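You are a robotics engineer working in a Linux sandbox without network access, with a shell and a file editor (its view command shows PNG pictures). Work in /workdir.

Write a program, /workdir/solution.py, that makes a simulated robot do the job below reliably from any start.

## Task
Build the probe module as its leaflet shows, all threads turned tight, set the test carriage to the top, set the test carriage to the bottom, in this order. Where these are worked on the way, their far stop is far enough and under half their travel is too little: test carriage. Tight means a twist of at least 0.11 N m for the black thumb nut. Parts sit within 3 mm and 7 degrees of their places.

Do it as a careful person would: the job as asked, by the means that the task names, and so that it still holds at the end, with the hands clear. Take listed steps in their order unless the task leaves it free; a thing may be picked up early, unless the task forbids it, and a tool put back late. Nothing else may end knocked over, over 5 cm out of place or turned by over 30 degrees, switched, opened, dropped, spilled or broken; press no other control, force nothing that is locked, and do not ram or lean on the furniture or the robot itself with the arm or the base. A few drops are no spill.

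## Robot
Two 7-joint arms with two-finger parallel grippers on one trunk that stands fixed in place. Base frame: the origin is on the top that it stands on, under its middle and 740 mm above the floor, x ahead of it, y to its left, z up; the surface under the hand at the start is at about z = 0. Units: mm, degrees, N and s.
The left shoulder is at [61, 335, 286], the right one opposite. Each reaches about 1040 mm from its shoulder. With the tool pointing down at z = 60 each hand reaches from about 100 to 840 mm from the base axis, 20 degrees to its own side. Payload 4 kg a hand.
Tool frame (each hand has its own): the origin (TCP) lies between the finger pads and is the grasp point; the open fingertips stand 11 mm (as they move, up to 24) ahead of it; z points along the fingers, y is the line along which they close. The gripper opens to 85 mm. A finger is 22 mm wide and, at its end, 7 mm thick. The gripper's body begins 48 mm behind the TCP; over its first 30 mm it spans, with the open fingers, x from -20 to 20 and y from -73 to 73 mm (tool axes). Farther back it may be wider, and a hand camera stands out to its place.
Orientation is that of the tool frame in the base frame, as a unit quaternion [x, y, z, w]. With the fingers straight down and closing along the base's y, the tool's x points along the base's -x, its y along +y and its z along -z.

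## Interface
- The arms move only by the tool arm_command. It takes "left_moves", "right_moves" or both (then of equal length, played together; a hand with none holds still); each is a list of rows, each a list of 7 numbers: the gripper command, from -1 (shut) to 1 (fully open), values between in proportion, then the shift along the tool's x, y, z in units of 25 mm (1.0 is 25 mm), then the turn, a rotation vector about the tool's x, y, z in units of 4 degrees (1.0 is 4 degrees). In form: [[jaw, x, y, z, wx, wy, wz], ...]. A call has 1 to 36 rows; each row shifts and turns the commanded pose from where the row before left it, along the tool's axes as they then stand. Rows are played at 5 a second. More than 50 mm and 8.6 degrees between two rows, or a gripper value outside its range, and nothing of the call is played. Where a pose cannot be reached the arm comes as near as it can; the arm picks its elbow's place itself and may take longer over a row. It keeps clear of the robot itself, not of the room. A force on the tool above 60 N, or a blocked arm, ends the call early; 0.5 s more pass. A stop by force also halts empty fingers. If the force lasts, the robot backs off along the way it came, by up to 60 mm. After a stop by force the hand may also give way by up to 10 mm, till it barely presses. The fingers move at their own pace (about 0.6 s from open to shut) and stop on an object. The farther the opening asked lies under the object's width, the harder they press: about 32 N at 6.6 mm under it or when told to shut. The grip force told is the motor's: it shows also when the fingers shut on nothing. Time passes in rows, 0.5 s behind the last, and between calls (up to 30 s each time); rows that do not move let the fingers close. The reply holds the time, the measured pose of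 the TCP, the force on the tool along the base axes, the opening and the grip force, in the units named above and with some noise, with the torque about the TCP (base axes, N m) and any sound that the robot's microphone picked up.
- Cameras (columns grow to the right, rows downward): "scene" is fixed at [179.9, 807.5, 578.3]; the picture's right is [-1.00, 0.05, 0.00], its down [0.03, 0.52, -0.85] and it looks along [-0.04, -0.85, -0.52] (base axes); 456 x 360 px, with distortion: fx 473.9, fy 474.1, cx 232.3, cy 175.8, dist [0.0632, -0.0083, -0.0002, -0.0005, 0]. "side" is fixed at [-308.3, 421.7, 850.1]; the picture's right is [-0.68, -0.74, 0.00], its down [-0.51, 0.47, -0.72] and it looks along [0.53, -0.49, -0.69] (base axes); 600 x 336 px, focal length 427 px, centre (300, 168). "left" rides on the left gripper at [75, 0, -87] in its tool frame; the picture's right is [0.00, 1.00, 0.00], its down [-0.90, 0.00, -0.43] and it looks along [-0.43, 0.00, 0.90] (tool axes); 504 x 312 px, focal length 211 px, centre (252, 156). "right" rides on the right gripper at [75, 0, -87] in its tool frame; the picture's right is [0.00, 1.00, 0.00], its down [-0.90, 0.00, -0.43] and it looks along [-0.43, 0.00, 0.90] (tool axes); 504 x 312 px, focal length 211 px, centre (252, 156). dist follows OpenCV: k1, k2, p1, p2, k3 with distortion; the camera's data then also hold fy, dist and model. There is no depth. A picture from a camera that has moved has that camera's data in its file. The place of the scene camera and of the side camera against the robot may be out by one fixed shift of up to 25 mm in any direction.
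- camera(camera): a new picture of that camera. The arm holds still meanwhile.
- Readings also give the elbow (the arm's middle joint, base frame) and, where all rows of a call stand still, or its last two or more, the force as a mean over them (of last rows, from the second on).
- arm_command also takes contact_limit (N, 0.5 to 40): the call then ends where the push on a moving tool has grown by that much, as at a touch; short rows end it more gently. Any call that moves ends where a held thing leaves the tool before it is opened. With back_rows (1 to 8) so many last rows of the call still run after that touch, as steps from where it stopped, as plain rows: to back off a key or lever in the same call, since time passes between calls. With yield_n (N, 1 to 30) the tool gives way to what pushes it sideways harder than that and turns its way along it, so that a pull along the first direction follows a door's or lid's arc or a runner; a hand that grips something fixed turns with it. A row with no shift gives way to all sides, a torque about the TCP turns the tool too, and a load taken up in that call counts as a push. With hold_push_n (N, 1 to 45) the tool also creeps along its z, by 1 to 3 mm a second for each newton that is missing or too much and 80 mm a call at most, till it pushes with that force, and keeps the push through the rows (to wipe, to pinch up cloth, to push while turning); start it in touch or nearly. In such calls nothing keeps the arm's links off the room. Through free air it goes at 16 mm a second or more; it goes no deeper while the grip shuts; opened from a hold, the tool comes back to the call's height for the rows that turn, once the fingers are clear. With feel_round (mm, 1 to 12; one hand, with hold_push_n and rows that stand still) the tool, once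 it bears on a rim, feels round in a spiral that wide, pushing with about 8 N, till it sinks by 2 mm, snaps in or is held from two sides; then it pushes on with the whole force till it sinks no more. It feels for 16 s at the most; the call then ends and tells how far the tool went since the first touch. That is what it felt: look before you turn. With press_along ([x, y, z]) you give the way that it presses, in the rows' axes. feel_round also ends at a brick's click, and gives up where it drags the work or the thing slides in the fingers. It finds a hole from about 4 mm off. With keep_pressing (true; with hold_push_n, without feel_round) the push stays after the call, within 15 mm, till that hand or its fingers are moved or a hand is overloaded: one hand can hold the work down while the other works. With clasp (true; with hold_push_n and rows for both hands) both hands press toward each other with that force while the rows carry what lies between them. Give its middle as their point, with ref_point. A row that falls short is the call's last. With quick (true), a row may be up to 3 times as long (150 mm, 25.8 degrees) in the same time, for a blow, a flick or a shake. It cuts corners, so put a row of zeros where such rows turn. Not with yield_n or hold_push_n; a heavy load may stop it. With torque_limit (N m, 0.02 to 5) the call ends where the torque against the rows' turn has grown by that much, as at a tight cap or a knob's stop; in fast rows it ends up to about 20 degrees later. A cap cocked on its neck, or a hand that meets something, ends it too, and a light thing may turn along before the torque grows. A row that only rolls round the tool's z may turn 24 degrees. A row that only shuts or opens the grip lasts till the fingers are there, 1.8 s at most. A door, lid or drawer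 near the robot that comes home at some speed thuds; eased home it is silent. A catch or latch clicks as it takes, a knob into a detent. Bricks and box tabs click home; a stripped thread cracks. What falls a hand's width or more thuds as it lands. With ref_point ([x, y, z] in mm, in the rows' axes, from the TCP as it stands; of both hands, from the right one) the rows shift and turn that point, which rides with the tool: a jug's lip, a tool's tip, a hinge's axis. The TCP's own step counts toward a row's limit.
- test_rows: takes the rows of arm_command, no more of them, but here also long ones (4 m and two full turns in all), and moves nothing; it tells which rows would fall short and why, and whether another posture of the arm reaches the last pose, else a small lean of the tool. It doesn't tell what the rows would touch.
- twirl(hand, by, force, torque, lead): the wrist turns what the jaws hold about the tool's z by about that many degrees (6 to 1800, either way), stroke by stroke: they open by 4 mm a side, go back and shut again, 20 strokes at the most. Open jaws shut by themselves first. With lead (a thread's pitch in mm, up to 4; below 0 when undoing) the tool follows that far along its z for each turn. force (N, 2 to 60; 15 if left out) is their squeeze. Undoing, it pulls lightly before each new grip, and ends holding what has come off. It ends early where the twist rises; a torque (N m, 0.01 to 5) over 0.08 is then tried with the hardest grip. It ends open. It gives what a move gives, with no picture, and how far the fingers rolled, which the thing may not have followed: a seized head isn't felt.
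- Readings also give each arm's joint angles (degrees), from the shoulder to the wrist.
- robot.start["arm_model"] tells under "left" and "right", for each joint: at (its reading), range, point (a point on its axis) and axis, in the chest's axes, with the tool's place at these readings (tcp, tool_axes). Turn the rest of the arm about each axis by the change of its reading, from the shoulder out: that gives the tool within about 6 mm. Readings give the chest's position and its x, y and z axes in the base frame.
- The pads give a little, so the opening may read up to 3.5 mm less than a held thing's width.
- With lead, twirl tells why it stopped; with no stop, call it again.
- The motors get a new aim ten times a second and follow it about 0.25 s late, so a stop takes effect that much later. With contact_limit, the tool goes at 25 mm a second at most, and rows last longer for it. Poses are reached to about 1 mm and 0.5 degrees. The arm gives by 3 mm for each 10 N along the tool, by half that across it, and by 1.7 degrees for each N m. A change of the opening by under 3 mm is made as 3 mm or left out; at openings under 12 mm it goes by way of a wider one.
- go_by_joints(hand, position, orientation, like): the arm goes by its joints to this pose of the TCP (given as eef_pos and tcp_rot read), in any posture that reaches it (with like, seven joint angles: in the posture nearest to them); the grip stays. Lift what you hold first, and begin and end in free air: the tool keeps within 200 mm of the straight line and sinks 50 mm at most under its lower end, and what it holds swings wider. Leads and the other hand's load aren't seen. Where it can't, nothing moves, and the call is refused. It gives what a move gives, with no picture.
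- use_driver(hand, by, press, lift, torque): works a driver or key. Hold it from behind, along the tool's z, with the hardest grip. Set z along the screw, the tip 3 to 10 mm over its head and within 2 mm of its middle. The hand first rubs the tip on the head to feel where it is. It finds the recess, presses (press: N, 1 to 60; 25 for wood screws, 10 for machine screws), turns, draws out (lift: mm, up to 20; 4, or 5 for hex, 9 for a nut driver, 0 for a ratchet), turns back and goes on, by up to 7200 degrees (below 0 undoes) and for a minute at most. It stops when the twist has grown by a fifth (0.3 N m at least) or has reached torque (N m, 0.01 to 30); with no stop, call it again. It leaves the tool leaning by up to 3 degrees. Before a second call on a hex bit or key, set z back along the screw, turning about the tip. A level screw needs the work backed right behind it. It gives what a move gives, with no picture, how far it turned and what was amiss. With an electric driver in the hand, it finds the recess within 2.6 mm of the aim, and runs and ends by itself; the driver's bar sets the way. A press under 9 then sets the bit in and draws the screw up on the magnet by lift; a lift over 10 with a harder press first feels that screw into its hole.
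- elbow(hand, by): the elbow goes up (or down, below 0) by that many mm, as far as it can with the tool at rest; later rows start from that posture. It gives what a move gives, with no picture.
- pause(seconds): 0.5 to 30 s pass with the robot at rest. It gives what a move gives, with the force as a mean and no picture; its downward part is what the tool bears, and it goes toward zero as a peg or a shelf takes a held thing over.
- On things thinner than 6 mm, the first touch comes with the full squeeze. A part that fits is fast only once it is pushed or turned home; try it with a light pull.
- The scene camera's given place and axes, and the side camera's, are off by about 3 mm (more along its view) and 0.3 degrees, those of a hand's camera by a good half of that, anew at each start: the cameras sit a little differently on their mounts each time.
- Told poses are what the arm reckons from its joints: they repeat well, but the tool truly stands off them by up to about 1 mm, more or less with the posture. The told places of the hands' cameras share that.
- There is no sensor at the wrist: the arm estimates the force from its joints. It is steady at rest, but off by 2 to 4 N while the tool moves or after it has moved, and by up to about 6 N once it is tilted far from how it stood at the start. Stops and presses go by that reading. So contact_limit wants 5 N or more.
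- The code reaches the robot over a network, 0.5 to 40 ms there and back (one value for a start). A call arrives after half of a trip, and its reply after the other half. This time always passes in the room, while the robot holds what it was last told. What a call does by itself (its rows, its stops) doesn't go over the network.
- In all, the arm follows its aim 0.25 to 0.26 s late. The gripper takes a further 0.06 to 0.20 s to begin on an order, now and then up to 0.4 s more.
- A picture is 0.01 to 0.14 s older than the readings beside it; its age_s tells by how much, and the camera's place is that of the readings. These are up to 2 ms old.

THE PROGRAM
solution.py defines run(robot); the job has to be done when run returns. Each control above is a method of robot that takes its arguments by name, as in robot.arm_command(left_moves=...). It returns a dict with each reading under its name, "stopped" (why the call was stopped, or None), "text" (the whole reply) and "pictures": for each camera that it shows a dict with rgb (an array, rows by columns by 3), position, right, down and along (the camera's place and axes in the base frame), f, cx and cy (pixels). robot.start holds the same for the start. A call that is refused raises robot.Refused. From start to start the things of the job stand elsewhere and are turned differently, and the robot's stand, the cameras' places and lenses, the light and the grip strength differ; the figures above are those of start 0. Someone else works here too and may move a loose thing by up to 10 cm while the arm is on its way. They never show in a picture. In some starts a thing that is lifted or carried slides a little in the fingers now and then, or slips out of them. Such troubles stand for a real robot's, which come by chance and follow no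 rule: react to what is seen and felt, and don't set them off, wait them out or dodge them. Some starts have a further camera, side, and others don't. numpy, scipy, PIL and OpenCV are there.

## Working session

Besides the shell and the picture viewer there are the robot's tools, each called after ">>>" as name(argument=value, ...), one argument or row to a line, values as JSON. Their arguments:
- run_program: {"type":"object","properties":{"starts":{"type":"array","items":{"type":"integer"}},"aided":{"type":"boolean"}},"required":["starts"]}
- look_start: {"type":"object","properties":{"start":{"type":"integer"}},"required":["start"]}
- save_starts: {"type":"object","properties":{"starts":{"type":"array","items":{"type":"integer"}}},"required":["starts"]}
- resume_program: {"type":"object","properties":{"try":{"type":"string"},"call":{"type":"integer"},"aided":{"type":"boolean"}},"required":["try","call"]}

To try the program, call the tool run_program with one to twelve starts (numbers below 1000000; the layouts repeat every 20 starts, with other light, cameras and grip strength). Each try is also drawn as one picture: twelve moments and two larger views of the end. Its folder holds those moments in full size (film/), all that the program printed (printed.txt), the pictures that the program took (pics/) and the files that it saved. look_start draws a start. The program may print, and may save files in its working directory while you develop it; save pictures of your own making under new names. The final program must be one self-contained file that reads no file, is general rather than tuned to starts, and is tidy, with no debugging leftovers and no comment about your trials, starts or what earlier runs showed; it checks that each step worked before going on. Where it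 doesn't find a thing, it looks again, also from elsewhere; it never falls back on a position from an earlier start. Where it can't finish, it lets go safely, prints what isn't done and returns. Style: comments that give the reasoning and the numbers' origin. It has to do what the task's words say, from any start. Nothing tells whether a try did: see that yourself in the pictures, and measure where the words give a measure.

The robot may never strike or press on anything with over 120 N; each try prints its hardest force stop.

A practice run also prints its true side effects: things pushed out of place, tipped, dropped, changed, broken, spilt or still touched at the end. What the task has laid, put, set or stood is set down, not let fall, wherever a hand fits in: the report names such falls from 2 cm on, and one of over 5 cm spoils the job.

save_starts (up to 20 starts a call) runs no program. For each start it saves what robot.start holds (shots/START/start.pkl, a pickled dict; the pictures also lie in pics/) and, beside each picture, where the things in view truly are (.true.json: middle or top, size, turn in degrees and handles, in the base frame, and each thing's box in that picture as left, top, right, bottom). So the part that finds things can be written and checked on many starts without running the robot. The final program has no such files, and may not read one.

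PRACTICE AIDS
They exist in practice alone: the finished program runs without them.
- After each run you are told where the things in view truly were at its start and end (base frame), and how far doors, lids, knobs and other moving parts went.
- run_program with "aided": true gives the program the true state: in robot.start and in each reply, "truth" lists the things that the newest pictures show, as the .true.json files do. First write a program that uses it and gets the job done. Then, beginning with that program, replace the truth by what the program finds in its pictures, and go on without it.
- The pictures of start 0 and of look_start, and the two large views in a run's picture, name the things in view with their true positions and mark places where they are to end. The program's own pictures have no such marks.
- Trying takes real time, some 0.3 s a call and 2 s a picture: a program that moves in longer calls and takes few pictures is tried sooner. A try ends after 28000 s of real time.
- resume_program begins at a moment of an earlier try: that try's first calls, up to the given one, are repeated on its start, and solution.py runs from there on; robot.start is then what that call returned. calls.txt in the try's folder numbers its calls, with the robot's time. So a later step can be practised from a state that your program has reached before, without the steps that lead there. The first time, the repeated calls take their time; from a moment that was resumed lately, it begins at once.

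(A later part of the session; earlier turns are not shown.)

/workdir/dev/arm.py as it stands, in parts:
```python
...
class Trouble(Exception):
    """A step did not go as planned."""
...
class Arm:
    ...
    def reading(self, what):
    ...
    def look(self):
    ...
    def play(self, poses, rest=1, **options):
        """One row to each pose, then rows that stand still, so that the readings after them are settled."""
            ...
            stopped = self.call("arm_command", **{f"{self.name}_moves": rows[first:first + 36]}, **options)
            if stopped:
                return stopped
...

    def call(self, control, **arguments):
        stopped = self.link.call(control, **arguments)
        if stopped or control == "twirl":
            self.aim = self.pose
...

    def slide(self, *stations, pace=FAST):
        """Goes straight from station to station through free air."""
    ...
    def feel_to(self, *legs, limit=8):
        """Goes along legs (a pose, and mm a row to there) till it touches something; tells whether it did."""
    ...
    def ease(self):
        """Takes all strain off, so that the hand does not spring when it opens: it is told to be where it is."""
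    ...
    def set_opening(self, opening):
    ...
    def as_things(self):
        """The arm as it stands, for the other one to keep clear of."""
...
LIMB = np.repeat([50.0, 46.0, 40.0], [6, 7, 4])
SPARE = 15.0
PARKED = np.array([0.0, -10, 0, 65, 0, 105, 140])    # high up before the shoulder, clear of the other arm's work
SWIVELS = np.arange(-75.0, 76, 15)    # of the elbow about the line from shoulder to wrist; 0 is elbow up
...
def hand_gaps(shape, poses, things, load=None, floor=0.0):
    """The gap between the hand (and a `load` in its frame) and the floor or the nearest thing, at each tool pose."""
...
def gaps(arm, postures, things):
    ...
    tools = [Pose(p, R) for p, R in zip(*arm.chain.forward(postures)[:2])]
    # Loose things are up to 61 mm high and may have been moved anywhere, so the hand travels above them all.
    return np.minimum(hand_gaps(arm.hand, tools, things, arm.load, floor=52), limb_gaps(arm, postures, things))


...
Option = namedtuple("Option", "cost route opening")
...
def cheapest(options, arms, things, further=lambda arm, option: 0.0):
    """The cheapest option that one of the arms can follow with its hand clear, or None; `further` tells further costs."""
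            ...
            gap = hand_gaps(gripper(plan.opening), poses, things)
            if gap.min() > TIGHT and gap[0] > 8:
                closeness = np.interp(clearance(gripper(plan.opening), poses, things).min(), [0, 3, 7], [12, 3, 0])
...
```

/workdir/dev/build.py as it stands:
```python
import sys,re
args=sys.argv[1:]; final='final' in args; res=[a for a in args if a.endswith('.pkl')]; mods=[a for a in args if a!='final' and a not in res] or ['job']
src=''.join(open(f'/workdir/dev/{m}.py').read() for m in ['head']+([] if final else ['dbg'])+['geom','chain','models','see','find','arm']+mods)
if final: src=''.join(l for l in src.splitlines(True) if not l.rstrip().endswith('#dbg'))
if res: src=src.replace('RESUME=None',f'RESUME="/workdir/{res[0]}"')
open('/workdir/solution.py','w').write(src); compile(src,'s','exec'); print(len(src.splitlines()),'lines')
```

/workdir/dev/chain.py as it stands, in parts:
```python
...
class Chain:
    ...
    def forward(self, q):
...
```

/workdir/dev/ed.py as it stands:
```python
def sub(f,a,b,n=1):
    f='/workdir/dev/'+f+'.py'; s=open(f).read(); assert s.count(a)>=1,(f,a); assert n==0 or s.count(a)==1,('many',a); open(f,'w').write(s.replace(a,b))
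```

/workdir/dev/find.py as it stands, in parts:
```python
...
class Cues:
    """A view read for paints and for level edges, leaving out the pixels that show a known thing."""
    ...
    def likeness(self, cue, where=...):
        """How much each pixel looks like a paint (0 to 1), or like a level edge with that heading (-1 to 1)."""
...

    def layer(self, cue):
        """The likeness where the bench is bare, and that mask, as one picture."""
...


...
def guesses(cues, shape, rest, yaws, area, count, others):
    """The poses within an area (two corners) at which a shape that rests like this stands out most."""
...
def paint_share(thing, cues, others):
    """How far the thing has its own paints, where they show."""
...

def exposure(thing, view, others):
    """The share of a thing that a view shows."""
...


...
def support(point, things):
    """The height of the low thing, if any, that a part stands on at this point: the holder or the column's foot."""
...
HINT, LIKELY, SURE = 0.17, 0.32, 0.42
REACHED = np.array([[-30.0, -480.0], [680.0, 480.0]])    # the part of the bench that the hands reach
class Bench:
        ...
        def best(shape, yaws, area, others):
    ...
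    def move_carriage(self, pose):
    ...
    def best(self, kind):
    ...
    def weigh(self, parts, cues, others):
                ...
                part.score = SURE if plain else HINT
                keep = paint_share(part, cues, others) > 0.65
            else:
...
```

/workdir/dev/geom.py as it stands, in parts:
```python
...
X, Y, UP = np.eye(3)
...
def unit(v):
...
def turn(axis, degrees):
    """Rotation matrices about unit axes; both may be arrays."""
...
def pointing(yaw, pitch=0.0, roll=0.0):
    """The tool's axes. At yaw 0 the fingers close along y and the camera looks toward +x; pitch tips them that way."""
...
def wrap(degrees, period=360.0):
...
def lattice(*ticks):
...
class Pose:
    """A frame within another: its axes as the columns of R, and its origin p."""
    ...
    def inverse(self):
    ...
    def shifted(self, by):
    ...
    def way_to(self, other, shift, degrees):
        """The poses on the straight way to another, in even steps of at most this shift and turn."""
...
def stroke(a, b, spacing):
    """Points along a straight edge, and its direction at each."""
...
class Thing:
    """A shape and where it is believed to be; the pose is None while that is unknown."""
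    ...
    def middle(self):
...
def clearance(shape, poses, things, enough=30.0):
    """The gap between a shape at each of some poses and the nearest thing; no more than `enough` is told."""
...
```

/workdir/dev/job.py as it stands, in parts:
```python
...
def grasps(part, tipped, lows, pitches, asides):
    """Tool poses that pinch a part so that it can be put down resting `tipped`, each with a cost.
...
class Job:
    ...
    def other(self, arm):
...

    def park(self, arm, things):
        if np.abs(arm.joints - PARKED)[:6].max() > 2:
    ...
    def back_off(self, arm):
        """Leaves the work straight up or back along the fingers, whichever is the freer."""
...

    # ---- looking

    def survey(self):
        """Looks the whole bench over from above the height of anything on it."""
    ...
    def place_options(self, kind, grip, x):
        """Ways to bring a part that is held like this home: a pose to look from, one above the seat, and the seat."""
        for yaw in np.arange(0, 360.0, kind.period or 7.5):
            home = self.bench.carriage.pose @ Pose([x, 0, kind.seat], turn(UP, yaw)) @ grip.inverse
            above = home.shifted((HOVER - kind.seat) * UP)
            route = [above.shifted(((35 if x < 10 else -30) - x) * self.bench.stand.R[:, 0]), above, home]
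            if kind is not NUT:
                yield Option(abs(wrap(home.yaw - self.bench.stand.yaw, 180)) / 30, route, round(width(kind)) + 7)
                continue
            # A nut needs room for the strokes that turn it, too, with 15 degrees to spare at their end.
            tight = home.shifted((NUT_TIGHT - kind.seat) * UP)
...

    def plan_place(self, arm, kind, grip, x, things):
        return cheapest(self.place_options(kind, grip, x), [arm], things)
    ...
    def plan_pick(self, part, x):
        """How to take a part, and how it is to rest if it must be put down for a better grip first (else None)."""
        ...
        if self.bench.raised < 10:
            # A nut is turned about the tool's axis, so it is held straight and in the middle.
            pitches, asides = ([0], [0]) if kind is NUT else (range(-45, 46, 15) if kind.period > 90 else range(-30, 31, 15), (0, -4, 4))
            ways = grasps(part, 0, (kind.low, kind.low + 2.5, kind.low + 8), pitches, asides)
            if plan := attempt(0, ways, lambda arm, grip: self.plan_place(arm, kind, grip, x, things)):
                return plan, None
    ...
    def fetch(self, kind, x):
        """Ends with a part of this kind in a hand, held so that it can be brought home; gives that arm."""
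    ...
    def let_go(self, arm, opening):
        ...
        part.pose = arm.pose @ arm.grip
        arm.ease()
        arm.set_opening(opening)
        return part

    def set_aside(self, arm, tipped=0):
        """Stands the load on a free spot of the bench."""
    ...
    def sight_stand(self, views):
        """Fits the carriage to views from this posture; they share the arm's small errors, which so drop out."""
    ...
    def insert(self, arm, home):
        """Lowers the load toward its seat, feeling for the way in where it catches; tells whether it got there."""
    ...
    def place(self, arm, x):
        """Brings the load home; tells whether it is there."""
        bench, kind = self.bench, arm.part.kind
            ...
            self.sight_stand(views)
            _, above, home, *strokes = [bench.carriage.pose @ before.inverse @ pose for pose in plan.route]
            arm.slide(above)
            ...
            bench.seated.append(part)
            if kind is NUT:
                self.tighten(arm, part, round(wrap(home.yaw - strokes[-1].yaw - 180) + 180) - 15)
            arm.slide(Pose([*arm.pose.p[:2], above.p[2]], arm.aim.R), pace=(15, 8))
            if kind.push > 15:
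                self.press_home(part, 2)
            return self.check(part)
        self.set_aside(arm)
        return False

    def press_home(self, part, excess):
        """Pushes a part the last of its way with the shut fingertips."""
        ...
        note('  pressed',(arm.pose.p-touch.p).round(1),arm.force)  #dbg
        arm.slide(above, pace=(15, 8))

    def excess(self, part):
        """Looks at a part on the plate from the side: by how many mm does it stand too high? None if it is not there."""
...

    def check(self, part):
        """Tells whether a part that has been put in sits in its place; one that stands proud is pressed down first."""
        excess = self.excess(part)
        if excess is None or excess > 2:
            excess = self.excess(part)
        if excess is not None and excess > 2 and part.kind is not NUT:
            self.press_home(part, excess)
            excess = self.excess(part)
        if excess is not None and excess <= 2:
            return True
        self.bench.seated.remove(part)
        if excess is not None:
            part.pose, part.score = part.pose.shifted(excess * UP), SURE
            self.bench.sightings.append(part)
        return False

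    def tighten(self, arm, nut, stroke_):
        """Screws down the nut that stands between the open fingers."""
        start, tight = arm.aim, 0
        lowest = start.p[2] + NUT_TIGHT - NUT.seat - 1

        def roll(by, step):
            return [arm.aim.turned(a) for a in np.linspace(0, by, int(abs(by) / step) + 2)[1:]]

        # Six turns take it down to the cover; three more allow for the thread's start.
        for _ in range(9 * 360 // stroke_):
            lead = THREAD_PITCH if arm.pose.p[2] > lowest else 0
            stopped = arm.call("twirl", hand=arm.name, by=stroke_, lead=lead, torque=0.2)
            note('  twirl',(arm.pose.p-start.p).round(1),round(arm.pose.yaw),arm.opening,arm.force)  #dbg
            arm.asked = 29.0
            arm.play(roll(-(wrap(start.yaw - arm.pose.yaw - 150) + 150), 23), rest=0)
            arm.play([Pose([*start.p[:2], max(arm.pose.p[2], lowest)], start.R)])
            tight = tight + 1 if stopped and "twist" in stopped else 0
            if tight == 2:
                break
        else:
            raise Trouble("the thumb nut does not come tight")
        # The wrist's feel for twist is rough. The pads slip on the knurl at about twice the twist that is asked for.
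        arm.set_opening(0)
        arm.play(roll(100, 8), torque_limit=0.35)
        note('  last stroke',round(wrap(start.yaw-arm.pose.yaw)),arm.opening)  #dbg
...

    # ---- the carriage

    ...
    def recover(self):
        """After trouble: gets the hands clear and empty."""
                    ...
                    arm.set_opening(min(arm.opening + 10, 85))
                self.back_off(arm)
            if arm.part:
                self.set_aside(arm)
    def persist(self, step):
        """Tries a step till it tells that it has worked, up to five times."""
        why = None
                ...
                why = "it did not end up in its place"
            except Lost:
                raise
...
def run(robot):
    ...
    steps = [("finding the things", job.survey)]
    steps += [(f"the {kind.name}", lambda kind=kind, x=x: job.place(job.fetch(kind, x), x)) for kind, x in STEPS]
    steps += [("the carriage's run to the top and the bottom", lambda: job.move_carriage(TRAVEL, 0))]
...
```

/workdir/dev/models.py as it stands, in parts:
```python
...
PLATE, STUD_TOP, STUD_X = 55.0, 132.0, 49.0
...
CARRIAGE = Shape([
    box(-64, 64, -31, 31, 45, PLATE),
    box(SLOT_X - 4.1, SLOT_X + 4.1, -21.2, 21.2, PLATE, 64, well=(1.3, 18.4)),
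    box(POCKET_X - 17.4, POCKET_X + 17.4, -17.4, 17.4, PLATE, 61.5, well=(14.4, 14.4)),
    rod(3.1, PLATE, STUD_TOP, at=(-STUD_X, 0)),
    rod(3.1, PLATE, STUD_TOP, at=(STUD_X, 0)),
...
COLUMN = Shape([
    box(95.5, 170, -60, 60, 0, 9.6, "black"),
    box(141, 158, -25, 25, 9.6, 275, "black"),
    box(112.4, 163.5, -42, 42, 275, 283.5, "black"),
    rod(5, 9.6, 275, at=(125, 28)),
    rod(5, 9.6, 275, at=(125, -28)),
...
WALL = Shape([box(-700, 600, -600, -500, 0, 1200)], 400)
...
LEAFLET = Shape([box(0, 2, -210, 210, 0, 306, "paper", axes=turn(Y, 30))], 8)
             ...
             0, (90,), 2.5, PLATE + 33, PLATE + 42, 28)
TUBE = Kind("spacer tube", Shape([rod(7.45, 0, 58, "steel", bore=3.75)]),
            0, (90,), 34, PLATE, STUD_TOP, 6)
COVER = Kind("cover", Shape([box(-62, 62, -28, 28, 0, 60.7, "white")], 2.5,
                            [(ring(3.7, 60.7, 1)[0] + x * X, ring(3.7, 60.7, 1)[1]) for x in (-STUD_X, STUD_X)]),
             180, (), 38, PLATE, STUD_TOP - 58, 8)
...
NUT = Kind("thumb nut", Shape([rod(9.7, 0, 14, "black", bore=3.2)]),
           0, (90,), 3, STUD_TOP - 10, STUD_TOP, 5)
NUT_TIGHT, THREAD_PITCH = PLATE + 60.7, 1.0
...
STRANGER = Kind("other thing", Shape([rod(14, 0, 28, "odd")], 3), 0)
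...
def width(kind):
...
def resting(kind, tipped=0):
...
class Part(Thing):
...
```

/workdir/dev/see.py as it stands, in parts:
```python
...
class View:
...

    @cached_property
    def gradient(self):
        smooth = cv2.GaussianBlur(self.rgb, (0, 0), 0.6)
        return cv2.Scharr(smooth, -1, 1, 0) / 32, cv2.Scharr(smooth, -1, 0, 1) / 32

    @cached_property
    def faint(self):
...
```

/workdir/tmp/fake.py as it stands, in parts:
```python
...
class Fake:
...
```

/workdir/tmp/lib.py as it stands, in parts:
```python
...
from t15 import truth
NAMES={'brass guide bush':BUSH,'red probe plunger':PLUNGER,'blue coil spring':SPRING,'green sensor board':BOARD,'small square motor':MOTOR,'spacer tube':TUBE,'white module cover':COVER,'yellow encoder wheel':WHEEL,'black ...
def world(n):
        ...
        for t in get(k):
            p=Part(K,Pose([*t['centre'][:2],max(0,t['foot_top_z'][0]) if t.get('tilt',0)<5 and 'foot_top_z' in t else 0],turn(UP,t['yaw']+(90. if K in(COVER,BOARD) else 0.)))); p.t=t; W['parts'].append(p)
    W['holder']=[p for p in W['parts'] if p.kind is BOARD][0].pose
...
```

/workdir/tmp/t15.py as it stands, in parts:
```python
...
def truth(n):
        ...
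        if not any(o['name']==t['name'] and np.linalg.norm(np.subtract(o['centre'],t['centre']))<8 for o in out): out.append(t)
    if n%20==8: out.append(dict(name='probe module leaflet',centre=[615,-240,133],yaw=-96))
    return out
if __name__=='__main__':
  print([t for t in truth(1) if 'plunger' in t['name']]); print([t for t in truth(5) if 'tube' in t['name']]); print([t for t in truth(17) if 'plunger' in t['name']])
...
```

```bash
cd /workdir/dev; cat > /tmp/e.py <<'E'
import sys; sys.path.insert(0,'/workdir/dev')
from ed import sub
s=open('/workdir/dev/job.py').read()
def cut(a,b,new):
    global s
    i=s.index(a); j=s.index(b,i); s=s[:i]+new+s[j:]
def rep(a,b):
    global s
    assert s.count(a)==1,a
    s=s.replace(a,b)
cut("    def park(self","    # ---- looking",'''    def back_off(self, arm, things):
        """Gets a hand clear: up or back along its fingers, and once it is above the studs, to wherever there is room."""
        stations, lift = [arm.pose], self.bench.raised if self.bench.stand else 0
        while len(stations) < 8 and hand_gaps(arm.hand, stations[-1:], things, arm.load, LOOSE_TOP)[0] < SPARE:
            here, ways = stations[-1], [UP]
            if hand_gaps(arm.hand, [here], [], arm.load, STUD_TOP + lift)[0] > 5:
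                ways += [unit(way) for way in lattice([-1, 0, 1], [-1, 0, 1], [0, 1]) if way[:2].any()]
            if not arm.part or here.p[2] < PLATE + lift:
                ways.append(-here.z)
            ways = [here.way_to(here.shifted(25 * way), 5, 8) for way in ways]
            stations.append(max(ways, key=lambda way: np.minimum(clearance(arm.hand, way, things), SPARE).sum())[-1])
        note('  back off',[p.p.round() for p in stations])  #dbg
        arm.slide(*stations, pace=(15, 8))

    def travel(self, arm, posture, things):
        """Takes an arm to a posture. Its way by the joints is not exactly known, so that has to begin in the clear."""
        if hand_gaps(arm.hand, [arm.pose], things, arm.load, LOOSE_TOP)[0] < ROOM:
            self.back_off(arm, things)
        travel(arm, posture, things + self.other(arm).as_things())

    def park(self, arm, things):
        if np.abs(arm.joints - PARKED)[:6].max() > 2:
            self.travel(arm, PARKED, things)
        arm.busy = False

    def begin(self, plan, things=None):
        """Takes an arm to the first pose of a plan, with the other one out of its way."""
        arm, things = plan.arm, things or self.bench.things()
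        self.park(self.other(arm), things)
        arm.busy = True
        if not arm.part and arm.asked > plan.opening + 20:
            arm.set_opening(plan.opening)
        self.travel(arm, plan.posture, things)
        if not arm.part:
            arm.asked = plan.opening
        arm.slide(plan.route[0])

    @staticmethod
    def is_at(plan):
        return plan.arm.busy and np.abs(plan.posture - plan.arm.joints).max() < 12

''')
cut("            if kind is not NUT:\n                yield Option","    def plan_place",'''            yield Option(abs(wrap(home.yaw - self.bench.stand.yaw, 180)) / 30, route, round(width(kind)) + 7)

''')
rep("np.arange(0, 360.0, kind.period or 7.5):\n            home","np.arange(0, 360.0, kind.period or 15):\n            home")
rep('''            # A nut is turned about the tool's axis, so it is held straight and in the middle.
            pitches, asides = ([0], [0]) if kind is NUT else (range(-45, 46, 15) if kind.period > 90 else range(-30, 31, 15), (0, -4, 4))
            ways = grasps(part, 0, (kind.low, kind.low + 2.5, kind.low + 8), pitches, asides)
''','''            pitches = range(-45, 46, 15) if kind.period > 90 else range(-30, 31, 15)
            ways = grasps(part, 0, (kind.low, kind.low + 2.5, kind.low + 8), pitches, (0, -4, 4))
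''')
rep('"""Brings the load home; tells whether it is there."""','"""Brings the load to its seat and gives it; if it will not go in, it is set aside."""')
rep("_, above, home, *strokes = [","_, above, home = [")
cut("            if kind is NUT:\n                self.tighten","    def press_home",'''            arm.slide(Pose([*arm.pose.p[:2], above.p[2]], arm.aim.R), pace=(15, 8))
            return part
        self.set_aside(arm)
        raise Trouble(f"the {kind.name} would not go into its place")

''')
rep("        arm.slide(above, pace=(15, 8))\n\n    def excess","        arm.ease()\n        arm.slide(above, pace=(15, 8))\n\n    def excess")
cut("    def check(self","    # ---- the carriage",'''    def check(self, part):
        """Makes sure that a part that has been put in sits in its place; one that stands proud is pressed down first."""
        excess = self.excess(part)
        if excess is None or excess > 2:
            excess = self.excess(part)
        if excess is not None and excess > 2 and part.kind is not NUT:
            self.press_home(part, excess)
            excess = self.excess(part)
        if excess is not None and excess <= 2:
            return
        # A nut that stands proud is turned again; any other part is loose again.
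        if excess is None or part.kind is not NUT:
            self.bench.seated.remove(part)
        if excess is not None:
            part.pose, part.score = part.pose.shifted(excess * UP), SURE
            self.bench.sightings += [part] * (part.kind is not NUT)
        raise Trouble(f"the {part.kind.name} does not sit in its place")

    def tighten(self, nut):
        """Screws a nut down onto the cover, stroke by stroke."""
        bench, options = self.bench, []
        rise = (NUT.low + fingertip(width(NUT))) * UP
        to_go = nut.pose.p[2] - bench.raised - NUT_TIGHT
        for yaw, stroke_ in lattice(np.arange(0, 360, 15), [180, 120]):
            grip = Pose(nut.pose.p + rise, pointing(yaw))
            route = [grip.shifted(25 * UP), grip] + [grip.shifted(-to_go * UP).turned(a) for a in np.linspace(0, stroke_, 5)[1:]]
            options.append(Option(1500 / stroke_, route, 27))
        plan = cheapest(options, self.arms, bench.things(nut))
        if not plan:
            raise Trouble("there is no room to turn the thumb nut")
        arm, (above, grip, *_, end) = plan.arm, plan.route
        stroke_ = round(wrap(grip.yaw - end.yaw - 150) + 150)
        note('TIGHTEN',arm.name,round(grip.yaw),stroke_,round(plan.cost,1),plan.posture.round())  #dbg
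        self.begin(plan)
        self.sight_stand([arm.look()])
        grip = Pose(nut.pose.p + rise, grip.R)
        if arm.feel_to((grip, 5)) and arm.pose.p[2] > grip.p[2] + 2.5:
            raise Trouble("the fingers met something on their way to the thumb nut")

        def roll(by):
            # The first row stands still, and so lasts till the fingers have shut or opened.
            return [arm.aim.turned(a) for a in np.linspace(0, by, int(abs(by) / 23.5) + 2)]

        for turned in range(0, 9 * 360, stroke_):
            arm.asked = 0
            stopped = arm.play(roll(stroke_), torque_limit=0.3)
            held = arm.reading("moment"); w = arm.opening; ff = arm.force
            if turned > 1900: arm.set_opening(27)  #dbg
            note('  stroke',turned+stroke_,(arm.pose.p-grip.p).round(1),round(arm.pose.yaw),w,ff,held,arm.reading('moment'))  #dbg
            if w < width(NUT) - 5:
                raise Trouble("the thumb nut is not between the fingers")
            arm.asked = plan.opening
            sunk = min(turned / 360 * THREAD_PITCH, to_go)
            arm.play(roll(-(wrap(grip.yaw - arm.aim.yaw - 150) + 150)) + [grip.shifted(-sunk * UP)], rest=0)
            if turned > 2400:
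                break
        else:
            raise Trouble("the thumb nut does not come tight")
        nut.pose = nut.pose.shifted(-to_go * UP)
        arm.slide(above, pace=(15, 8))

    def build_in(self, kind, x):
        """One step of the leaflet. After trouble it goes on from where it got to."""
        bench = self.bench
        there = [part for part in bench.seated if part.kind is kind and abs((bench.stand.inverse @ part.pose.p)[0] - x) < 10]
        part = there[0] if there else self.place(self.fetch(kind, x), x)
        if kind is NUT:
            self.tighten(part)
        elif kind.push > 15:
            self.press_home(part, 2)
        self.check(part)

''')
rep("                self.back_off(arm)\n","                self.back_off(arm, self.bench.things() if self.bench.stand else [])\n")
cut('''        """Tries a step till''',"            except Lost:",'''        """Tries a step till it goes without trouble, up to five times."""
        why = None
        for _ in range(5):
            try:
                if why:
                    self.recover()
                return step()
''')
rep("job.place(job.fetch(kind, x), x))","job.build_in(kind, x))")
open('/workdir/dev/job.py','w').write(s)
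sub('arm',"SPARE = 15.0\n","SPARE = 15.0    # the gap that is kept on the way from place to place\nROOM = 8.0    # and at the places where such a way begins or ends\nLOOSE_TOP = 52.0    # loose things are up to 61 mm high and may have been moved anywhere; with SPARE, the hand passes over them all\n")
sub('arm',"    # Loose things are up to 61 mm high and may have been moved anywhere, so the hand travels above them all.\n","")
sub('arm',"floor=52","LOOSE_TOP")
sub('arm',"gap[0] > 8:","gap[0] > ROOM:")
sub('arm','''        if stopped or control == "twirl":''','''        if stopped:''')
E
python /tmp/e.py && cd .. && python dev/build.py; cat > tmp/t38.py <<'E'
from lib import *
# strangers: features against the truth
rows=[]
for n in range(0,20,2):
    W=world(n); V=survey(n); fixed=W['fixed']+[Thing(WALL,W['S'])]+[p for p in W['parts'] if p.kind is COVER]
    T=truth(n)
    cues=[Cues(v,fixed) for v in V]
    for pose in guesses(cues,STRANGER.shape,resting(STRANGER),[0.],REACHED,40,fixed):
        p=Part(STRANGER,pose.shifted(support(pose@STRANGER.shape.middle,fixed)*UP))
        ps=paint_share(p,cues,fixed)
        if ps<.65: continue
        L=[];G=[];SA=[]
        for c in cues:
            pts=p.pose@p.shape.kernels; pts=pts[c.view.shows(pts,fixed)]
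            col,row=c.view.project(pts).round().astype(int).T
            L+=(c.likeness('odd',(row,col))*c.bare[row,col]).tolist(); SA+=c.saturation[row,col].tolist()
            pts=p.pose@p.shape.skin; pts=pts[c.view.shows(pts,fixed)]
            if len(pts):
                col,row=c.view.project(pts).round().astype(int).T
                g=cv2.blur(np.linalg.norm(c.view.grain,axis=2)**3*c.bare**4,(7,7)); G+=g[row,col].tolist()
        near=min([(np.hypot(*(np.array(t['centre'][:2])-p.middle[:2])),t['name']) for t in T if t.get('centre') is not None])
        print(n,(W['S'].inverse@p.middle).round(),'%.2f %.2f g%.2f s%.2f'%(ps,np.mean(L),np.mean(G),np.mean(SA)),round(near[0]),near[1] if near[0]<25 else '')
E
cd tmp; export OMP_NUM_THREADS=1 OPENBLAS_NUM_THREADS=1; time python t38.py > o1; wc -l o1; head -70 o1
```

```text
1912 lines
309 o1
0 [ 60. 295.  14.] 0.94 0.94 g0.54 s0.42 5 purple motor driver
0 [-200.   60.   14.] 0.78 0.78 g0.47 s0.38 3 brass guide bush
0 [ 58. 360.  14.] 0.90 0.90 g0.50 s0.43 60 
0 [182. 400.  14.] 0.89 0.85 g0.53 s0.12 158 
0 [ -8. 300.  14.] 0.67 0.67 g0.41 s0.33 2 yellow fuse module
0 [132. -55.  23.] 0.99 0.23 g0.10 s0.02 82 
0 [98. 20. 23.] 1.00 0.27 g0.10 s0.02 35 
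0 [58. 28. 14.] 0.98 0.97 g0.40 s0.01 4 black thumb nut
0 [148. -55.  23.] 0.99 0.24 g0.10 s0.02 94 
0 [50. -5. 14.] 1.00 0.85 g0.11 s0.01 20 test carriage
0 [148.  50.  23.] 0.99 0.09 g0.08 s0.02 90 
0 [100.  38.  23.] 0.92 0.14 g0.10 s0.02 41 
0 [ 52. 410.  14.] 0.69 0.62 g0.51 s0.11 110 
0 [355. 315.  14.] 0.98 0.96 g0.21 s0.03 295 
0 [210. 418.  14.] 0.89 0.89 g0.42 s0.19 191 
0 [-242.  -80.   14.] 1.00 0.72 g0.12 s0.01 84 
0 [   8. -160.   14.] 0.74 0.74 g0.36 s0.36 0 yellow encoder wheel
0 [270. 422.  14.] 0.77 0.77 g0.33 s0.08 243 
0 [ 58. 388.  14.] 0.67 0.61 g0.45 s0.20 88 
0 [-258.  -98.   14.] 1.00 0.69 g0.16 s0.01 98 
0 [170. 388.  14.] 0.78 0.74 g0.48 s0.08 141 
0 [-58. 410.  14.] 0.73 0.66 g0.50 s0.05 120 
0 [175. 328.  14.] 0.98 0.98 g0.33 s0.07 118 
0 [105. -35.  23.] 0.99 0.08 g0.04 s0.10 48 
0 [372. 420.  14.] 1.00 0.94 g0.14 s0.02 335 
0 [372. 405.  14.] 1.00 0.96 g0.11 s0.02 330 
0 [308. 350.  14.] 0.98 0.97 g0.13 s0.07 252 
0 [355. 342.  14.] 0.98 0.97 g0.19 s0.04 298 
0 [238. 425.  14.] 0.95 0.95 g0.28 s0.08 217 
0 [290. 400.  14.] 1.00 0.94 g0.20 s0.08 251 
0 [-10. 410.  14.] 0.79 0.73 g0.47 s0.15 110 
0 [270. 382.  14.] 0.98 0.97 g0.23 s0.08 226 
0 [ 365. -105.   14.] 0.70 0.70 g0.27 s0.05 167 
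2 [ 58. 295.  14.] 0.97 0.97 g0.44 s0.48 6 purple motor driver
2 [ 58. 360.  14.] 0.97 0.97 g0.47 s0.46 6 purple motor driver
2 [142. -52.  23.] 1.00 0.12 g0.08 s0.04 88 
2 [135. 140.  14.] 0.78 0.77 g0.31 s0.36 6 brass guide bush
2 [ 42. 435.  14.] 0.80 0.80 g0.57 s0.19 72 
2 [ -8. 300.  14.] 0.76 0.75 g0.32 s0.34 2 yellow fuse module
2 [145.  52.  23.] 0.99 0.08 g0.08 s0.02 92 
2 [108. -52.  23.] 0.95 0.24 g0.09 s0.04 63 
2 [182. 435.  14.] 0.86 0.86 g0.48 s0.17 141 
2 [98. 18. 23.] 1.00 0.36 g0.13 s0.02 34 
2 [ 378. -208.   14.] 1.00 0.96 g0.23 s0.02 129 
2 [-78. 298.  14.] 0.71 0.71 g0.29 s0.03 68 
2 [  0. 438.  14.] 0.66 0.66 g0.51 s0.20 94 
2 [ -8. 365.  14.] 0.76 0.76 g0.39 s0.37 65 
2 [172. 465.  14.] 0.90 0.85 g0.42 s0.08 151 
2 [172. 392.  14.] 0.87 0.87 g0.47 s0.08 116 
2 [160.  -5.  23.] 0.98 0.28 g0.12 s0.02 90 
2 [ 182. -235.   35.] 0.73 0.08 g0.07 s0.10 88 
2 [175. 328.  14.] 0.95 0.95 g0.27 s0.07 118 
2 [ 40. 460.  14.] 0.78 0.72 g0.54 s0.18 97 
2 [ 340. -152.   14.] 0.99 0.96 g0.14 s0.08 138 
2 [160.  30.  23.] 0.91 0.19 g0.11 s0.02 96 
2 [-45. 452.  14.] 0.76 0.74 g0.44 s0.16 137 
2 [ 172. -338.   36.] 0.84 0.05 g0.05 s0.12 115 
2 [ -5. -42.  14.] 0.93 0.91 g0.20 s0.01 25 
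2 [ 368. -142.   14.] 0.96 0.95 g0.19 s0.04 163 
2 [-208.  -48.   14.] 0.99 0.67 g0.07 s0.02 101 
2 [100.  38.  23.] 0.94 0.23 g0.13 s0.02 50 
2 [-55. 475.  14.] 0.72 0.65 g0.51 s0.16 159 
2 [-42. 415.  14.] 0.70 0.70 g0.56 s0.10 114 
2 [ 262. -110.   14.] 0.99 0.96 g0.09 s0.08 158 
2 [320. 435.  14.] 0.82 0.82 g0.24 s0.09 269 
2 [258. 412.  14.] 0.79 0.79 g0.30 s0.08 203 
4 [ 55. 295.  14.] 0.86 0.86 g0.54 s0.41 128 
4 [-165. -138.   14.] 0.87 0.87 g0.47 s0.40 0 brass guide bush
4 [ 92. -38.  14.] 0.99 0.40 g0.12 s0.13 42 
4 [ 2. 45. 14.] 0.82 0.82 g0.37 s0.20 6 red probe plunger
real	0m45.311s
user	0m39.761s
sys	0m3.151s
```

```bash
cd /workdir/tmp; python - <<'E'
import re,numpy as np
real=[];false=[]
for l in open('o1'):
    m=re.match(r'(\d+) \[(.*)\] (\S+) (\S+) g(\S+) s(\S+) (\d+) ?(.*)',l); p=np.array(m[2].split(),float); g=float(m[5])
    if int(m[7])<12 and 'carriage' not in m[8]: real.append((g,m[8]))
    elif abs(p[1])<270 and p[0]<300: false.append((g,m[1],p.tolist(),m[7]))
print(sorted(real)[:12]); print(sorted(false)[::-1][:16]); print(len(real),len(false))
E
```

```text
[(0.11, 'green sensor board'), (0.26, 'brass guide bush'), (0.26, 'red probe plunger'), (0.26, 'yellow encoder wheel'), (0.28, 'yellow fuse module'), (0.31, 'brass guide bush'), (0.31, 'yellow encoder wheel'), (0.32, 'yellow fuse module'), (0.32, 'yellow fuse module'), (0.33, 'yellow fuse module'), (0.33, 'yellow fuse module'), (0.34, 'brass guide bush')]
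[(0.3, '12', [0.0, -10.0, 14.0], '12'), (0.23, '4', [-22.0, -145.0, 14.0], '62'), (0.23, '12', [-10.0, -35.0, 14.0], '19'), (0.22, '18', [-362.0, 228.0, 14.0], '262'), (0.21, '6', [50.0, 5.0, 14.0], '21'), (0.21, '6', [20.0, 5.0, 14.0], '50'), (0.2, '2', [-5.0, -42.0, 14.0], '25'), (0.19, '4', [-5.0, 18.0, 14.0], '33'), (0.19, '16', [-30.0, -52.0, 14.0], '12'), (0.17, '6', [95.0, 18.0, 14.0], '32'), (0.16, '12', [-12.0, 160.0, 28.0], '14'), (0.16, '10', [-308.0, -98.0, 14.0], '138'), (0.16, '0', [-258.0, -98.0, 14.0], '98'), (0.15, '6', [-2.0, 2.0, 14.0], '68'), (0.15, '4', [95.0, -65.0, 14.0], '68'), (0.15, '4', [65.0, -10.0, 14.0], '9')]
37 128
```

```bash
cd /workdir/tmp; export OMP_NUM_THREADS=1 OPENBLAS_NUM_THREADS=1; cat > t39.py <<'E'
from lib import *
real=[];false=[]
def crisp(thing,cues,others,k,pw):
    G=[]
    for c in cues:
        pts=thing.pose@thing.shape.skin; pts=pts[c.view.shows(pts,others)]
        col,row=c.view.project(pts).round().astype(int).T
        key=('c',k,pw)
        if key not in c.layers: c.layers[key]=cv2.dilate(np.linalg.norm(c.view.grain,axis=2)**pw*(c.bare>.99),np.ones((k,k)))
        G+=c.layers[key][row,col].tolist()
    return np.mean(G) if G else 0
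for n in (0,2,4,6,12,16,19):
    W=world(n); V=survey(n); fixed=W['fixed']+[Thing(WALL,W['S'])]+[p for p in W['parts'] if p.kind is COVER]
    T=truth(n)
    cues=[Cues(v,fixed) for v in V]
    for pose in guesses(cues,STRANGER.shape,resting(STRANGER),[0.],REACHED,40,fixed):
        p=Part(STRANGER,pose.shifted(support(pose@STRANGER.shape.middle,fixed)*UP))
        if paint_share(p,cues,fixed)<.65: continue
        f=[round(crisp(p,cues,fixed,k,pw),2) for k,pw in((5,3),(5,8),(9,8))]
        near=min([(np.hypot(*(np.array(t['centre'][:2])-p.middle[:2])),t['name']) for t in T if t.get('centre') is not None])
        q=W['S'].inverse@p.middle
        if near[0]<12 and 'carriage' not in near[1]: real.append((*f,near[1]))
        elif abs(q[1])<270 and q[0]<300: false.append((*f,n,q.round().tolist(),round(near[0])))
for i in range(3):
    print([float(r[i]) for r in sorted(real,key=lambda r:r[i])[:10]],[float(r[i]) for r in sorted(false,key=lambda r:-r[i])[:12]])
E
python t39.py
```

```text
[0.47, 0.52, 0.61, 0.62, 0.62, 0.66, 0.7, 0.72, 0.74, 0.74] [0.69, 0.62, 0.56, 0.56, 0.52, 0.52, 0.51, 0.5, 0.48, 0.48, 0.47, 0.46]
[0.27, 0.31, 0.38, 0.39, 0.41, 0.44, 0.52, 0.53, 0.53, 0.54] [0.51, 0.45, 0.41, 0.39, 0.36, 0.36, 0.35, 0.31, 0.31, 0.31, 0.3, 0.29]
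[0.43, 0.44, 0.58, 0.59, 0.59, 0.67, 0.68, 0.68, 0.69, 0.71] [0.61, 0.61, 0.58, 0.55, 0.5, 0.49, 0.46, 0.45, 0.45, 0.44, 0.44, 0.44]
```

```bash
cd /workdir/dev; cat > /tmp/e.py <<'E'
import sys; sys.path.insert(0,'/workdir/dev')
from ed import sub
sub('find','''    def layer(self, cue):''','''    @cached_property
    def crisp(self):
        """The share of sharp edges about each pixel of the bare bench."""
        return cv2.blur(np.linalg.norm(self.view.grain, axis=2) ** 3 * self.bare ** 4, (7, 7))

    def layer(self, cue):''')
sub('find','''def exposure(thing''','''def crispness(thing, cues, others):
    """How many sharp edges there are about a thing: over 0.25 for a real one, under 0.2 for a shadow."""
    found = []
    for picture in cues:
        points = thing.pose @ thing.shape.skin
        columns, rows = picture.view.project(points[picture.view.shows(points, others)]).round().astype(int).T
        found += picture.crisp[rows, columns].tolist()
    return np.mean(found) if found else 0.0


def exposure(thing''')
sub('find',"keep = paint_share(part, cues, others) > 0.65","keep = paint_share(part, cues, others) > 0.65 and crispness(part, cues, others) > 0.22")
E
python /tmp/e.py; cd ..; python dev/build.py; cat > tmp/plans.py <<'E'
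# plans for every part of every layout, with the module built as far as it is at that step
import sys,time
args=sys.argv[1:]; sys.argv=sys.argv[:1]
from fake import *
from t15 import truth
np.set_printoptions(precision=1,suppress=True,linewidth=170)
S.note=lambda *a:None
NAMES={'brass guide bush':S.BUSH,'red probe plunger':S.PLUNGER,'blue coil spring':S.SPRING,'green sensor board':S.BOARD,'small square motor':S.MOTOR,'spacer tube':S.TUBE,'white module cover':S.COVER,'yellow encoder wheel':S.WHEEL,'black thumb nut':S.NUT}
def setup(n):
    F=Fake(n); job=S.Job(F); b=job.bench; T=truth(n); get=lambda k:[t for t in T if t['name']==k]
    c=get('test carriage')[0]['centre']; b.stand=S.Pose([round((c[0]-69.7)/5)*5,c[1]+2,0]); l=get('probe module leaflet')[0]
    b.carriage=S.Thing(S.CARRIAGE,b.stand)
    b.fixed+=[S.Thing(S.COLUMN,b.stand),S.Thing(S.WALL,b.stand),S.Thing(S.LEAFLET,S.Pose([*l['centre'][:2],0],S.turn(S.UP,l['yaw']+90.))@S.Pose([-96.5,0,0]))]
    for k,K in NAMES.items():
        for t in get(k):
            p=S.Part(K,S.Pose([*t['centre'][:2],max(0,t['foot_top_z'][0]) if t.get('tilt',0)<5 and 'foot_top_z' in t else 0],S.turn(S.UP,t['yaw']+(90. if K in(S.COVER,S.BOARD) else 0.))),.8); p.t=t
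            if t.get('tilt',0)>20: p.pose=S.Pose([*t['centre'][:2],0],S.turn(S.UP,0.))@S.resting(K,K.rests[0]); print('lying',n,t)
            b.sightings.append(p)
    B=[p for p in b.sightings if p.kind is S.BOARD][0]
    h=[t for t in T if 'holder' in t['name'] or 'rack' in t['name'] or 'tray' in t['name']]
    H=B.pose
    if h and ((H@np.array([-44.,0,0]))[:2]-h[0]['centre'][:2])@((H@np.array([-44.,0,0]))[:2]-h[0]['centre'][:2])>900: H=B.pose=H.turned(180.)
    b.sightings.append(S.Part(S.HOLDER,H,.8))
    for a in job.arms:
        p,R=a.chain.forward(S.PARKED)[:2]; F.put(a.name,S.Pose(p[0],R[0]),S.PARKED.copy()); a.aim=S.Pose(p[0],R[0])
    job.link.readings=F.r
    return F,job,b
def show(plan,tipped): return f'{plan.arm.name} yaw {plan.route[-1].yaw:.0f} lean {180-plan.route[-1].tilt:.0f} open {plan.opening} cost {plan.cost:.1f} tipped {tipped}' if plan else 'NONE'
if __name__=='__main__':
  for n in map(int,args):
    F,job,b=setup(n)
    for kind,x in S.STEPS:
        part=b.best(kind)
        if not part: print(n,kind.name,'missing'); continue
        t=time.process_time(); plan,tipped=job.plan_pick(part,x); t=time.process_time()-t
        msg=show(plan,tipped)
        if not plan or tipped is not None or plan.cost>14 or t>6:
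            if not plan:
                b.move_carriage(b.carriage.pose.shifted(65*S.UP)); t2=time.process_time(); msg+=' | raised: '+show(*job.plan_pick(part,x))+' %.0fs'%(time.process_time()-t2); b.move_carriage(b.stand)
            print(n,kind.name,(b.stand.inverse@part.middle).round(),msg,'%.0fs'%t,flush=True)
        b.sightings.remove(part); part.pose=b.stand@S.Pose([x,0,kind.seat if kind is not S.NUT else S.NUT_TIGHT]); b.seated.append(part)
E
cd tmp; python - <<'E'
from t15 import truth
for t in truth(1): print(t['name'],t.get('centre'),t.get('tilt'),t.get('yaw'),t.get('foot_top_z'))
E
export OMP_NUM_THREADS=1 OPENBLAS_NUM_THREADS=1; (time python plans.py 0 1 2 3 4 5 6 7 8 9 > o1 2>&1) 2>&1 | grep real & python plans.py 10 11 12 13 14 15 16 17 18 19 > o2 2>&1; wait; cat o1 o2
```

```text
1927 lines
brass guide bush [239.0, 24.0, 10.0] 0 -48.0 [0.0, 20.0]
red probe plunger [418.0, 224.0, 8.0] 86 24.0 [-6.0, 23.0]
blue coil spring [281.0, -69.0, 17.0] 0 147.0 [0.0, 34.0]
green sensor board [440.0, 289.0, 20.0] 0 -60.0 [0.0, 40.0]
small square motor [133.0, -237.0, 21.0] 0 45.0 [0.0, 42.0]
spacer tube [96.0, -11.0, 29.0] 0 24.0 [0.0, 58.0]
spacer tube [385.0, -290.0, 29.0] 0 171.0 [0.0, 58.0]
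white module cover [389.0, -74.0, 30.0] 0 41.0 [0.0, 61.0]
yellow encoder wheel [319.0, -198.0, 6.0] 0 79.0 [0.0, 12.0]
black thumb nut [164.0, 25.0, 7.0] 0 -146.0 [0.0, 14.0]
black thumb nut [256.0, -200.0, 7.0] 0 62.0 [0.0, 14.0]
test carriage [415.0, 53.0, 63.0] None None None
probe module leaflet [622.0, -206.0, 133.0] 0 -92.0 [0.0, 265.0]
wooden parts holder [402.0, 267.0, 12.0] 0 -60.0 [0.0, 24.0]
Still running in the background as job /tmp/bash_jobs.1000/f21b166c7552 (pid 5438).
```

```bash
cd /workdir/tmp; cat o1 o2
```

```text
0 spacer tube [-160.  -98.   29.] left yaw -44 lean 0 open 29 cost 7.8 tipped None 8s
0 thumb nut [60. 31.  7.] left yaw 80 lean 45 open 26 cost 22.6 tipped 0 37s
0 thumb nut [   5. -111.    7.] left yaw -37 lean 0 open 33 cost 6.6 tipped None 6s
lying 1 {'name': 'red probe plunger', 'centre': [418.0, 224.0, 8.0], 'size': [18.0, 18.0, 56.0], 'yaw': 24.0, 'tilt': 86, 'foot_top_z': [-6.0, 23.0], 'box': [338, 65, 365, 83]}
1 guide bush [-106.  -31.   10.] left yaw -18 lean 0 open 36 cost 10.4 tipped None 8s
1 plunger [ 73. 169.   8.] left yaw 180 lean 19 open 32 cost 16.2 tipped 0 3s
1 motor [-212. -292.   21.] left yaw -135 lean 15 open 41 cost 14.5 tipped None 1s
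1 spacer tube [-249.  -66.   29.] right yaw -171 lean 15 open 29 cost 13.0 tipped None 16s
2 guide bush [139. 144.  10.] right yaw 33 lean 0 open 36 cost 10.4 tipped None 8s
2 spring [-49.  47.  17.] right yaw -92 lean 15 open 26 cost 13.5 tipped None 14s
2 motor [-30. -39.  21.] left yaw 74 lean 35 open 41 cost 28.0 tipped 0 9s
2 encoder wheel [-114.   -9.    6.] left yaw -36 lean 0 open 35 cost 10.7 tipped None 12s
2 spacer tube [  41. -112.   29.] right yaw -47 lean 0 open 29 cost 6.6 tipped None 9s
2 thumb nut [  81. -116.    7.] left yaw 56 lean 0 open 33 cost 7.2 tipped None 8s
3 guide bush [-159.  -97.   10.] left yaw -36 lean 0 open 36 cost 10.7 tipped None 7s
3 sensor board [13. 50. 20.] NONE | raised: NONE 3s 4s
3 encoder wheel [ -26. -358.    6.] left yaw -43 lean 15 open 35 cost 11.4 tipped None 6s
3 spacer tube [  40. -261.   29.] right yaw -15 lean 0 open 29 cost 7.4 tipped None 7s
3 thumb nut [-64. -42.   7.] left yaw 34 lean 30 open 33 cost 13.7 tipped None 16s
5 guide bush [-57. 153.  10.] right yaw 28 lean 0 open 36 cost 10.7 tipped None 6s
5 encoder wheel [-43.   5.   6.] NONE | raised: left yaw 58 lean 55 open 35 cost 22.3 tipped 0 16s 17s
5 spacer tube [ 69. -52.  29.] left yaw -142 lean 55 open 22 cost 46.2 tipped 0 58s
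6 guide bush [113. 145.  10.] right yaw -32 lean 0 open 36 cost 10.3 tipped None 10s
6 plunger [-139.  -14.   28.] left yaw -6 lean 0 open 32 cost 8.7 tipped None 6s
6 encoder wheel [-19. -63.   6.] right yaw -108 lean 0 open 35 cost 11.0 tipped None 10s
6 spacer tube [  38. -273.   29.] left yaw -34 lean 0 open 29 cost 7.7 tipped None 6s
7 guide bush [-151.  -82.   10.] right yaw 31 lean 0 open 36 cost 10.5 tipped None 8s
10 guide bush [117.  96.  10.] right yaw -31 lean 0 open 36 cost 14.2 tipped None 9s
10 encoder wheel [-41.  63.   6.] right yaw -80 lean 0 open 35 cost 10.4 tipped None 7s
10 spacer tube [  19. -254.   29.] right yaw -4 lean 0 open 29 cost 7.4 tipped None 7s
10 spacer tube [  -9. -116.   29.] left yaw -34 lean 0 open 29 cost 6.4 tipped None 7s
11 guide bush [ -12. -124.   10.] left yaw -39 lean 0 open 36 cost 10.4 tipped None 7s
11 plunger [-194.  -46.   28.] right yaw -174 lean 0 open 32 cost 13.3 tipped None 6s
11 spring [-142.   -8.   17.] right yaw 62 lean 0 open 26 cost 7.3 tipped None 6s
11 spacer tube [-42. 154.  29.] right yaw -35 lean 0 open 29 cost 7.9 tipped None 8s
11 thumb nut [-120.  -92.    7.] left yaw 26 lean 0 open 33 cost 7.0 tipped None 6s
12 guide bush [ -86. -102.   10.] right yaw 30 lean 0 open 36 cost 10.4 tipped None 9s
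12 spacer tube [-121. -420.   29.] left yaw -62 lean 15 open 29 cost 10.6 tipped None 6s
12 thumb nut [-10. -16.   7.] right yaw -90 lean 65 open 33 cost 34.6 tipped 0 30s
13 guide bush [-65. 152.  10.] right yaw 45 lean 0 open 36 cost 10.7 tipped None 6s
13 plunger [-114.  -34.   28.] right yaw 35 lean 0 open 32 cost 8.6 tipped None 7s
13 spring [ 51. -25.  17.] NONE | raised: left yaw -116 lean 45 open 26 cost 22.3 tipped 0 51s 59s
13 sensor board [-54.  67.  20.] left yaw 19 lean 15 open 43 cost 23.0 tipped 0 8s
13 encoder wheel [-0. 48.  6.] right yaw -95 lean 15 open 35 cost 16.7 tipped None 11s
13 thumb nut [-67. -72.   7.] left yaw 23 lean 15 open 33 cost 10.3 tipped None 14s
14 guide bush [-180.   70.   10.] right yaw -32 lean 0 open 36 cost 10.8 tipped None 6s
14 spacer tube [ 155. -240.   29.] right yaw -50 lean 0 open 29 cost 7.2 tipped None 7s
14 spacer tube [  91. -113.   29.] left yaw -24 lean 0 open 29 cost 6.3 tipped None 7s
15 guide bush [-74. -13.  10.] left yaw 32 lean 45 open 36 cost 24.3 tipped 0 28s
15 spacer tube [-188.  -55.   29.] left yaw -65 lean 0 open 29 cost 7.7 tipped None 8s
16 spacer tube [ -12. -368.   29.] left yaw -49 lean 15 open 29 cost 10.0 tipped None 11s
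16 spacer tube [ 43. -85.  29.] left yaw -13 lean 0 open 29 cost 6.3 tipped None 8s
16 thumb nut [-28. -64.   7.] left yaw 89 lean 15 open 33 cost 11.2 tipped None 10s
17 encoder wheel [45. -1.  6.] NONE | raised: left yaw 91 lean 55 open 35 cost 23.1 tipped 0 11s 11s
```

```bash
kill -- -$(cat /tmp/bash_jobs.1000/f21b166c7552/pid); cd /workdir/tmp; export OMP_NUM_THREADS=1 OPENBLAS_NUM_THREADS=1; tail -3 o1 o2; cat > t40.py <<'E'
from plans import *
import cProfile,pstats
F,job,b=setup(10)
pr=cProfile.Profile(); pr.enable()
print(show(*job.plan_pick(b.best(S.BUSH),S.HOLE_X)))
print(show(*job.plan_pick(b.best(S.WHEEL),S.POCKET_X)))
pr.disable(); pstats.Stats(pr).sort_stats('cumtime').print_stats(28)
print(len(S.gripper(36).skin),len(S.gripper(36).solids),len(S.CARRIAGE.skin),len(S.COLUMN.skin),len(S.LEAFLET.skin))
E
python t40.py | cut -c1-150
```

```text
right yaw -31 lean 0 open 36 cost 14.2 tipped None
left yaw 100 lean 0 open 35 cost 9.2 tipped None
         8546492 function calls (8544779 primitive calls) in 15.827 seconds

   Ordered by: cumulative time
   List reduced from 255 to 28 due to restriction <28>

   ncalls  tottime  percall  cumtime  percall filename:lineno(function)
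        2    0.003    0.001   15.821    7.910 /workdir/solution.py:1472(plan_pick)
        2    0.003    0.002   15.812    7.906 /workdir/solution.py:1477(attempt)
     32/2    0.030    0.001   15.648    7.824 /workdir/solution.py:1257(cheapest)
     2304    0.663    0.000   13.698    0.006 /workdir/solution.py:267(clearance)
    57295    5.874    0.000   12.086    0.000 /workdir/solution.py:241(distance)
     2017    0.021    0.000   11.893    0.006 /workdir/solution.py:1190(hand_gaps)
    49719    0.091    0.000    7.602    0.000 /workdir/solution.py:263(distance)
      135    0.007    0.000    4.623    0.034 /workdir/solution.py:1482(further)
       30    0.000    0.000    3.952    0.132 /workdir/solution.py:1503(<lambda>)
       30    0.002    0.000    3.951    0.132 /workdir/solution.py:1453(plan_place)
   232332    0.875    0.000    2.691    0.000 {built-in method builtins.sum}
   862250    1.815    0.000    1.815    0.000 /workdir/solution.py:248(<genexpr>)
       71    0.014    0.000    1.166    0.016 /workdir/solution.py:1167(reach)
   324349    1.036    0.000    1.036    0.000 {method 'reduce' of 'numpy.ufunc' objects}
       71    0.013    0.000    0.740    0.010 /workdir/solution.py:326(postures)
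       71    0.160    0.002    0.650    0.009 /workdir/solution.py:315(settle)
    81514    0.556    0.000    0.602    0.000 /workdir/solution.py:97(__matmul__)
       71    0.005    0.000    0.394    0.006 /workdir/solution.py:1158(limb_gaps)
      426    0.221    0.001    0.367    0.001 /workdir/solution.py:303(forward)
    53432    0.184    0.000    0.280    0.000 /workdir/solution.py:102(inverse)
      424    0.003    0.000    0.274    0.001 /workdir/solution.py:1253(along)
      848    0.096    0.000    0.271    0.000 /workdir/solution.py:126(way_to)
6866/5183    0.002    0.000    0.223    0.000 {built-in method builtins.max}
      405    0.001    0.000    0.222    0.001 /workdir/solution.py:1485(<genexpr>)


948 14 582 584 368tail: option used in invalid context -- 3
```

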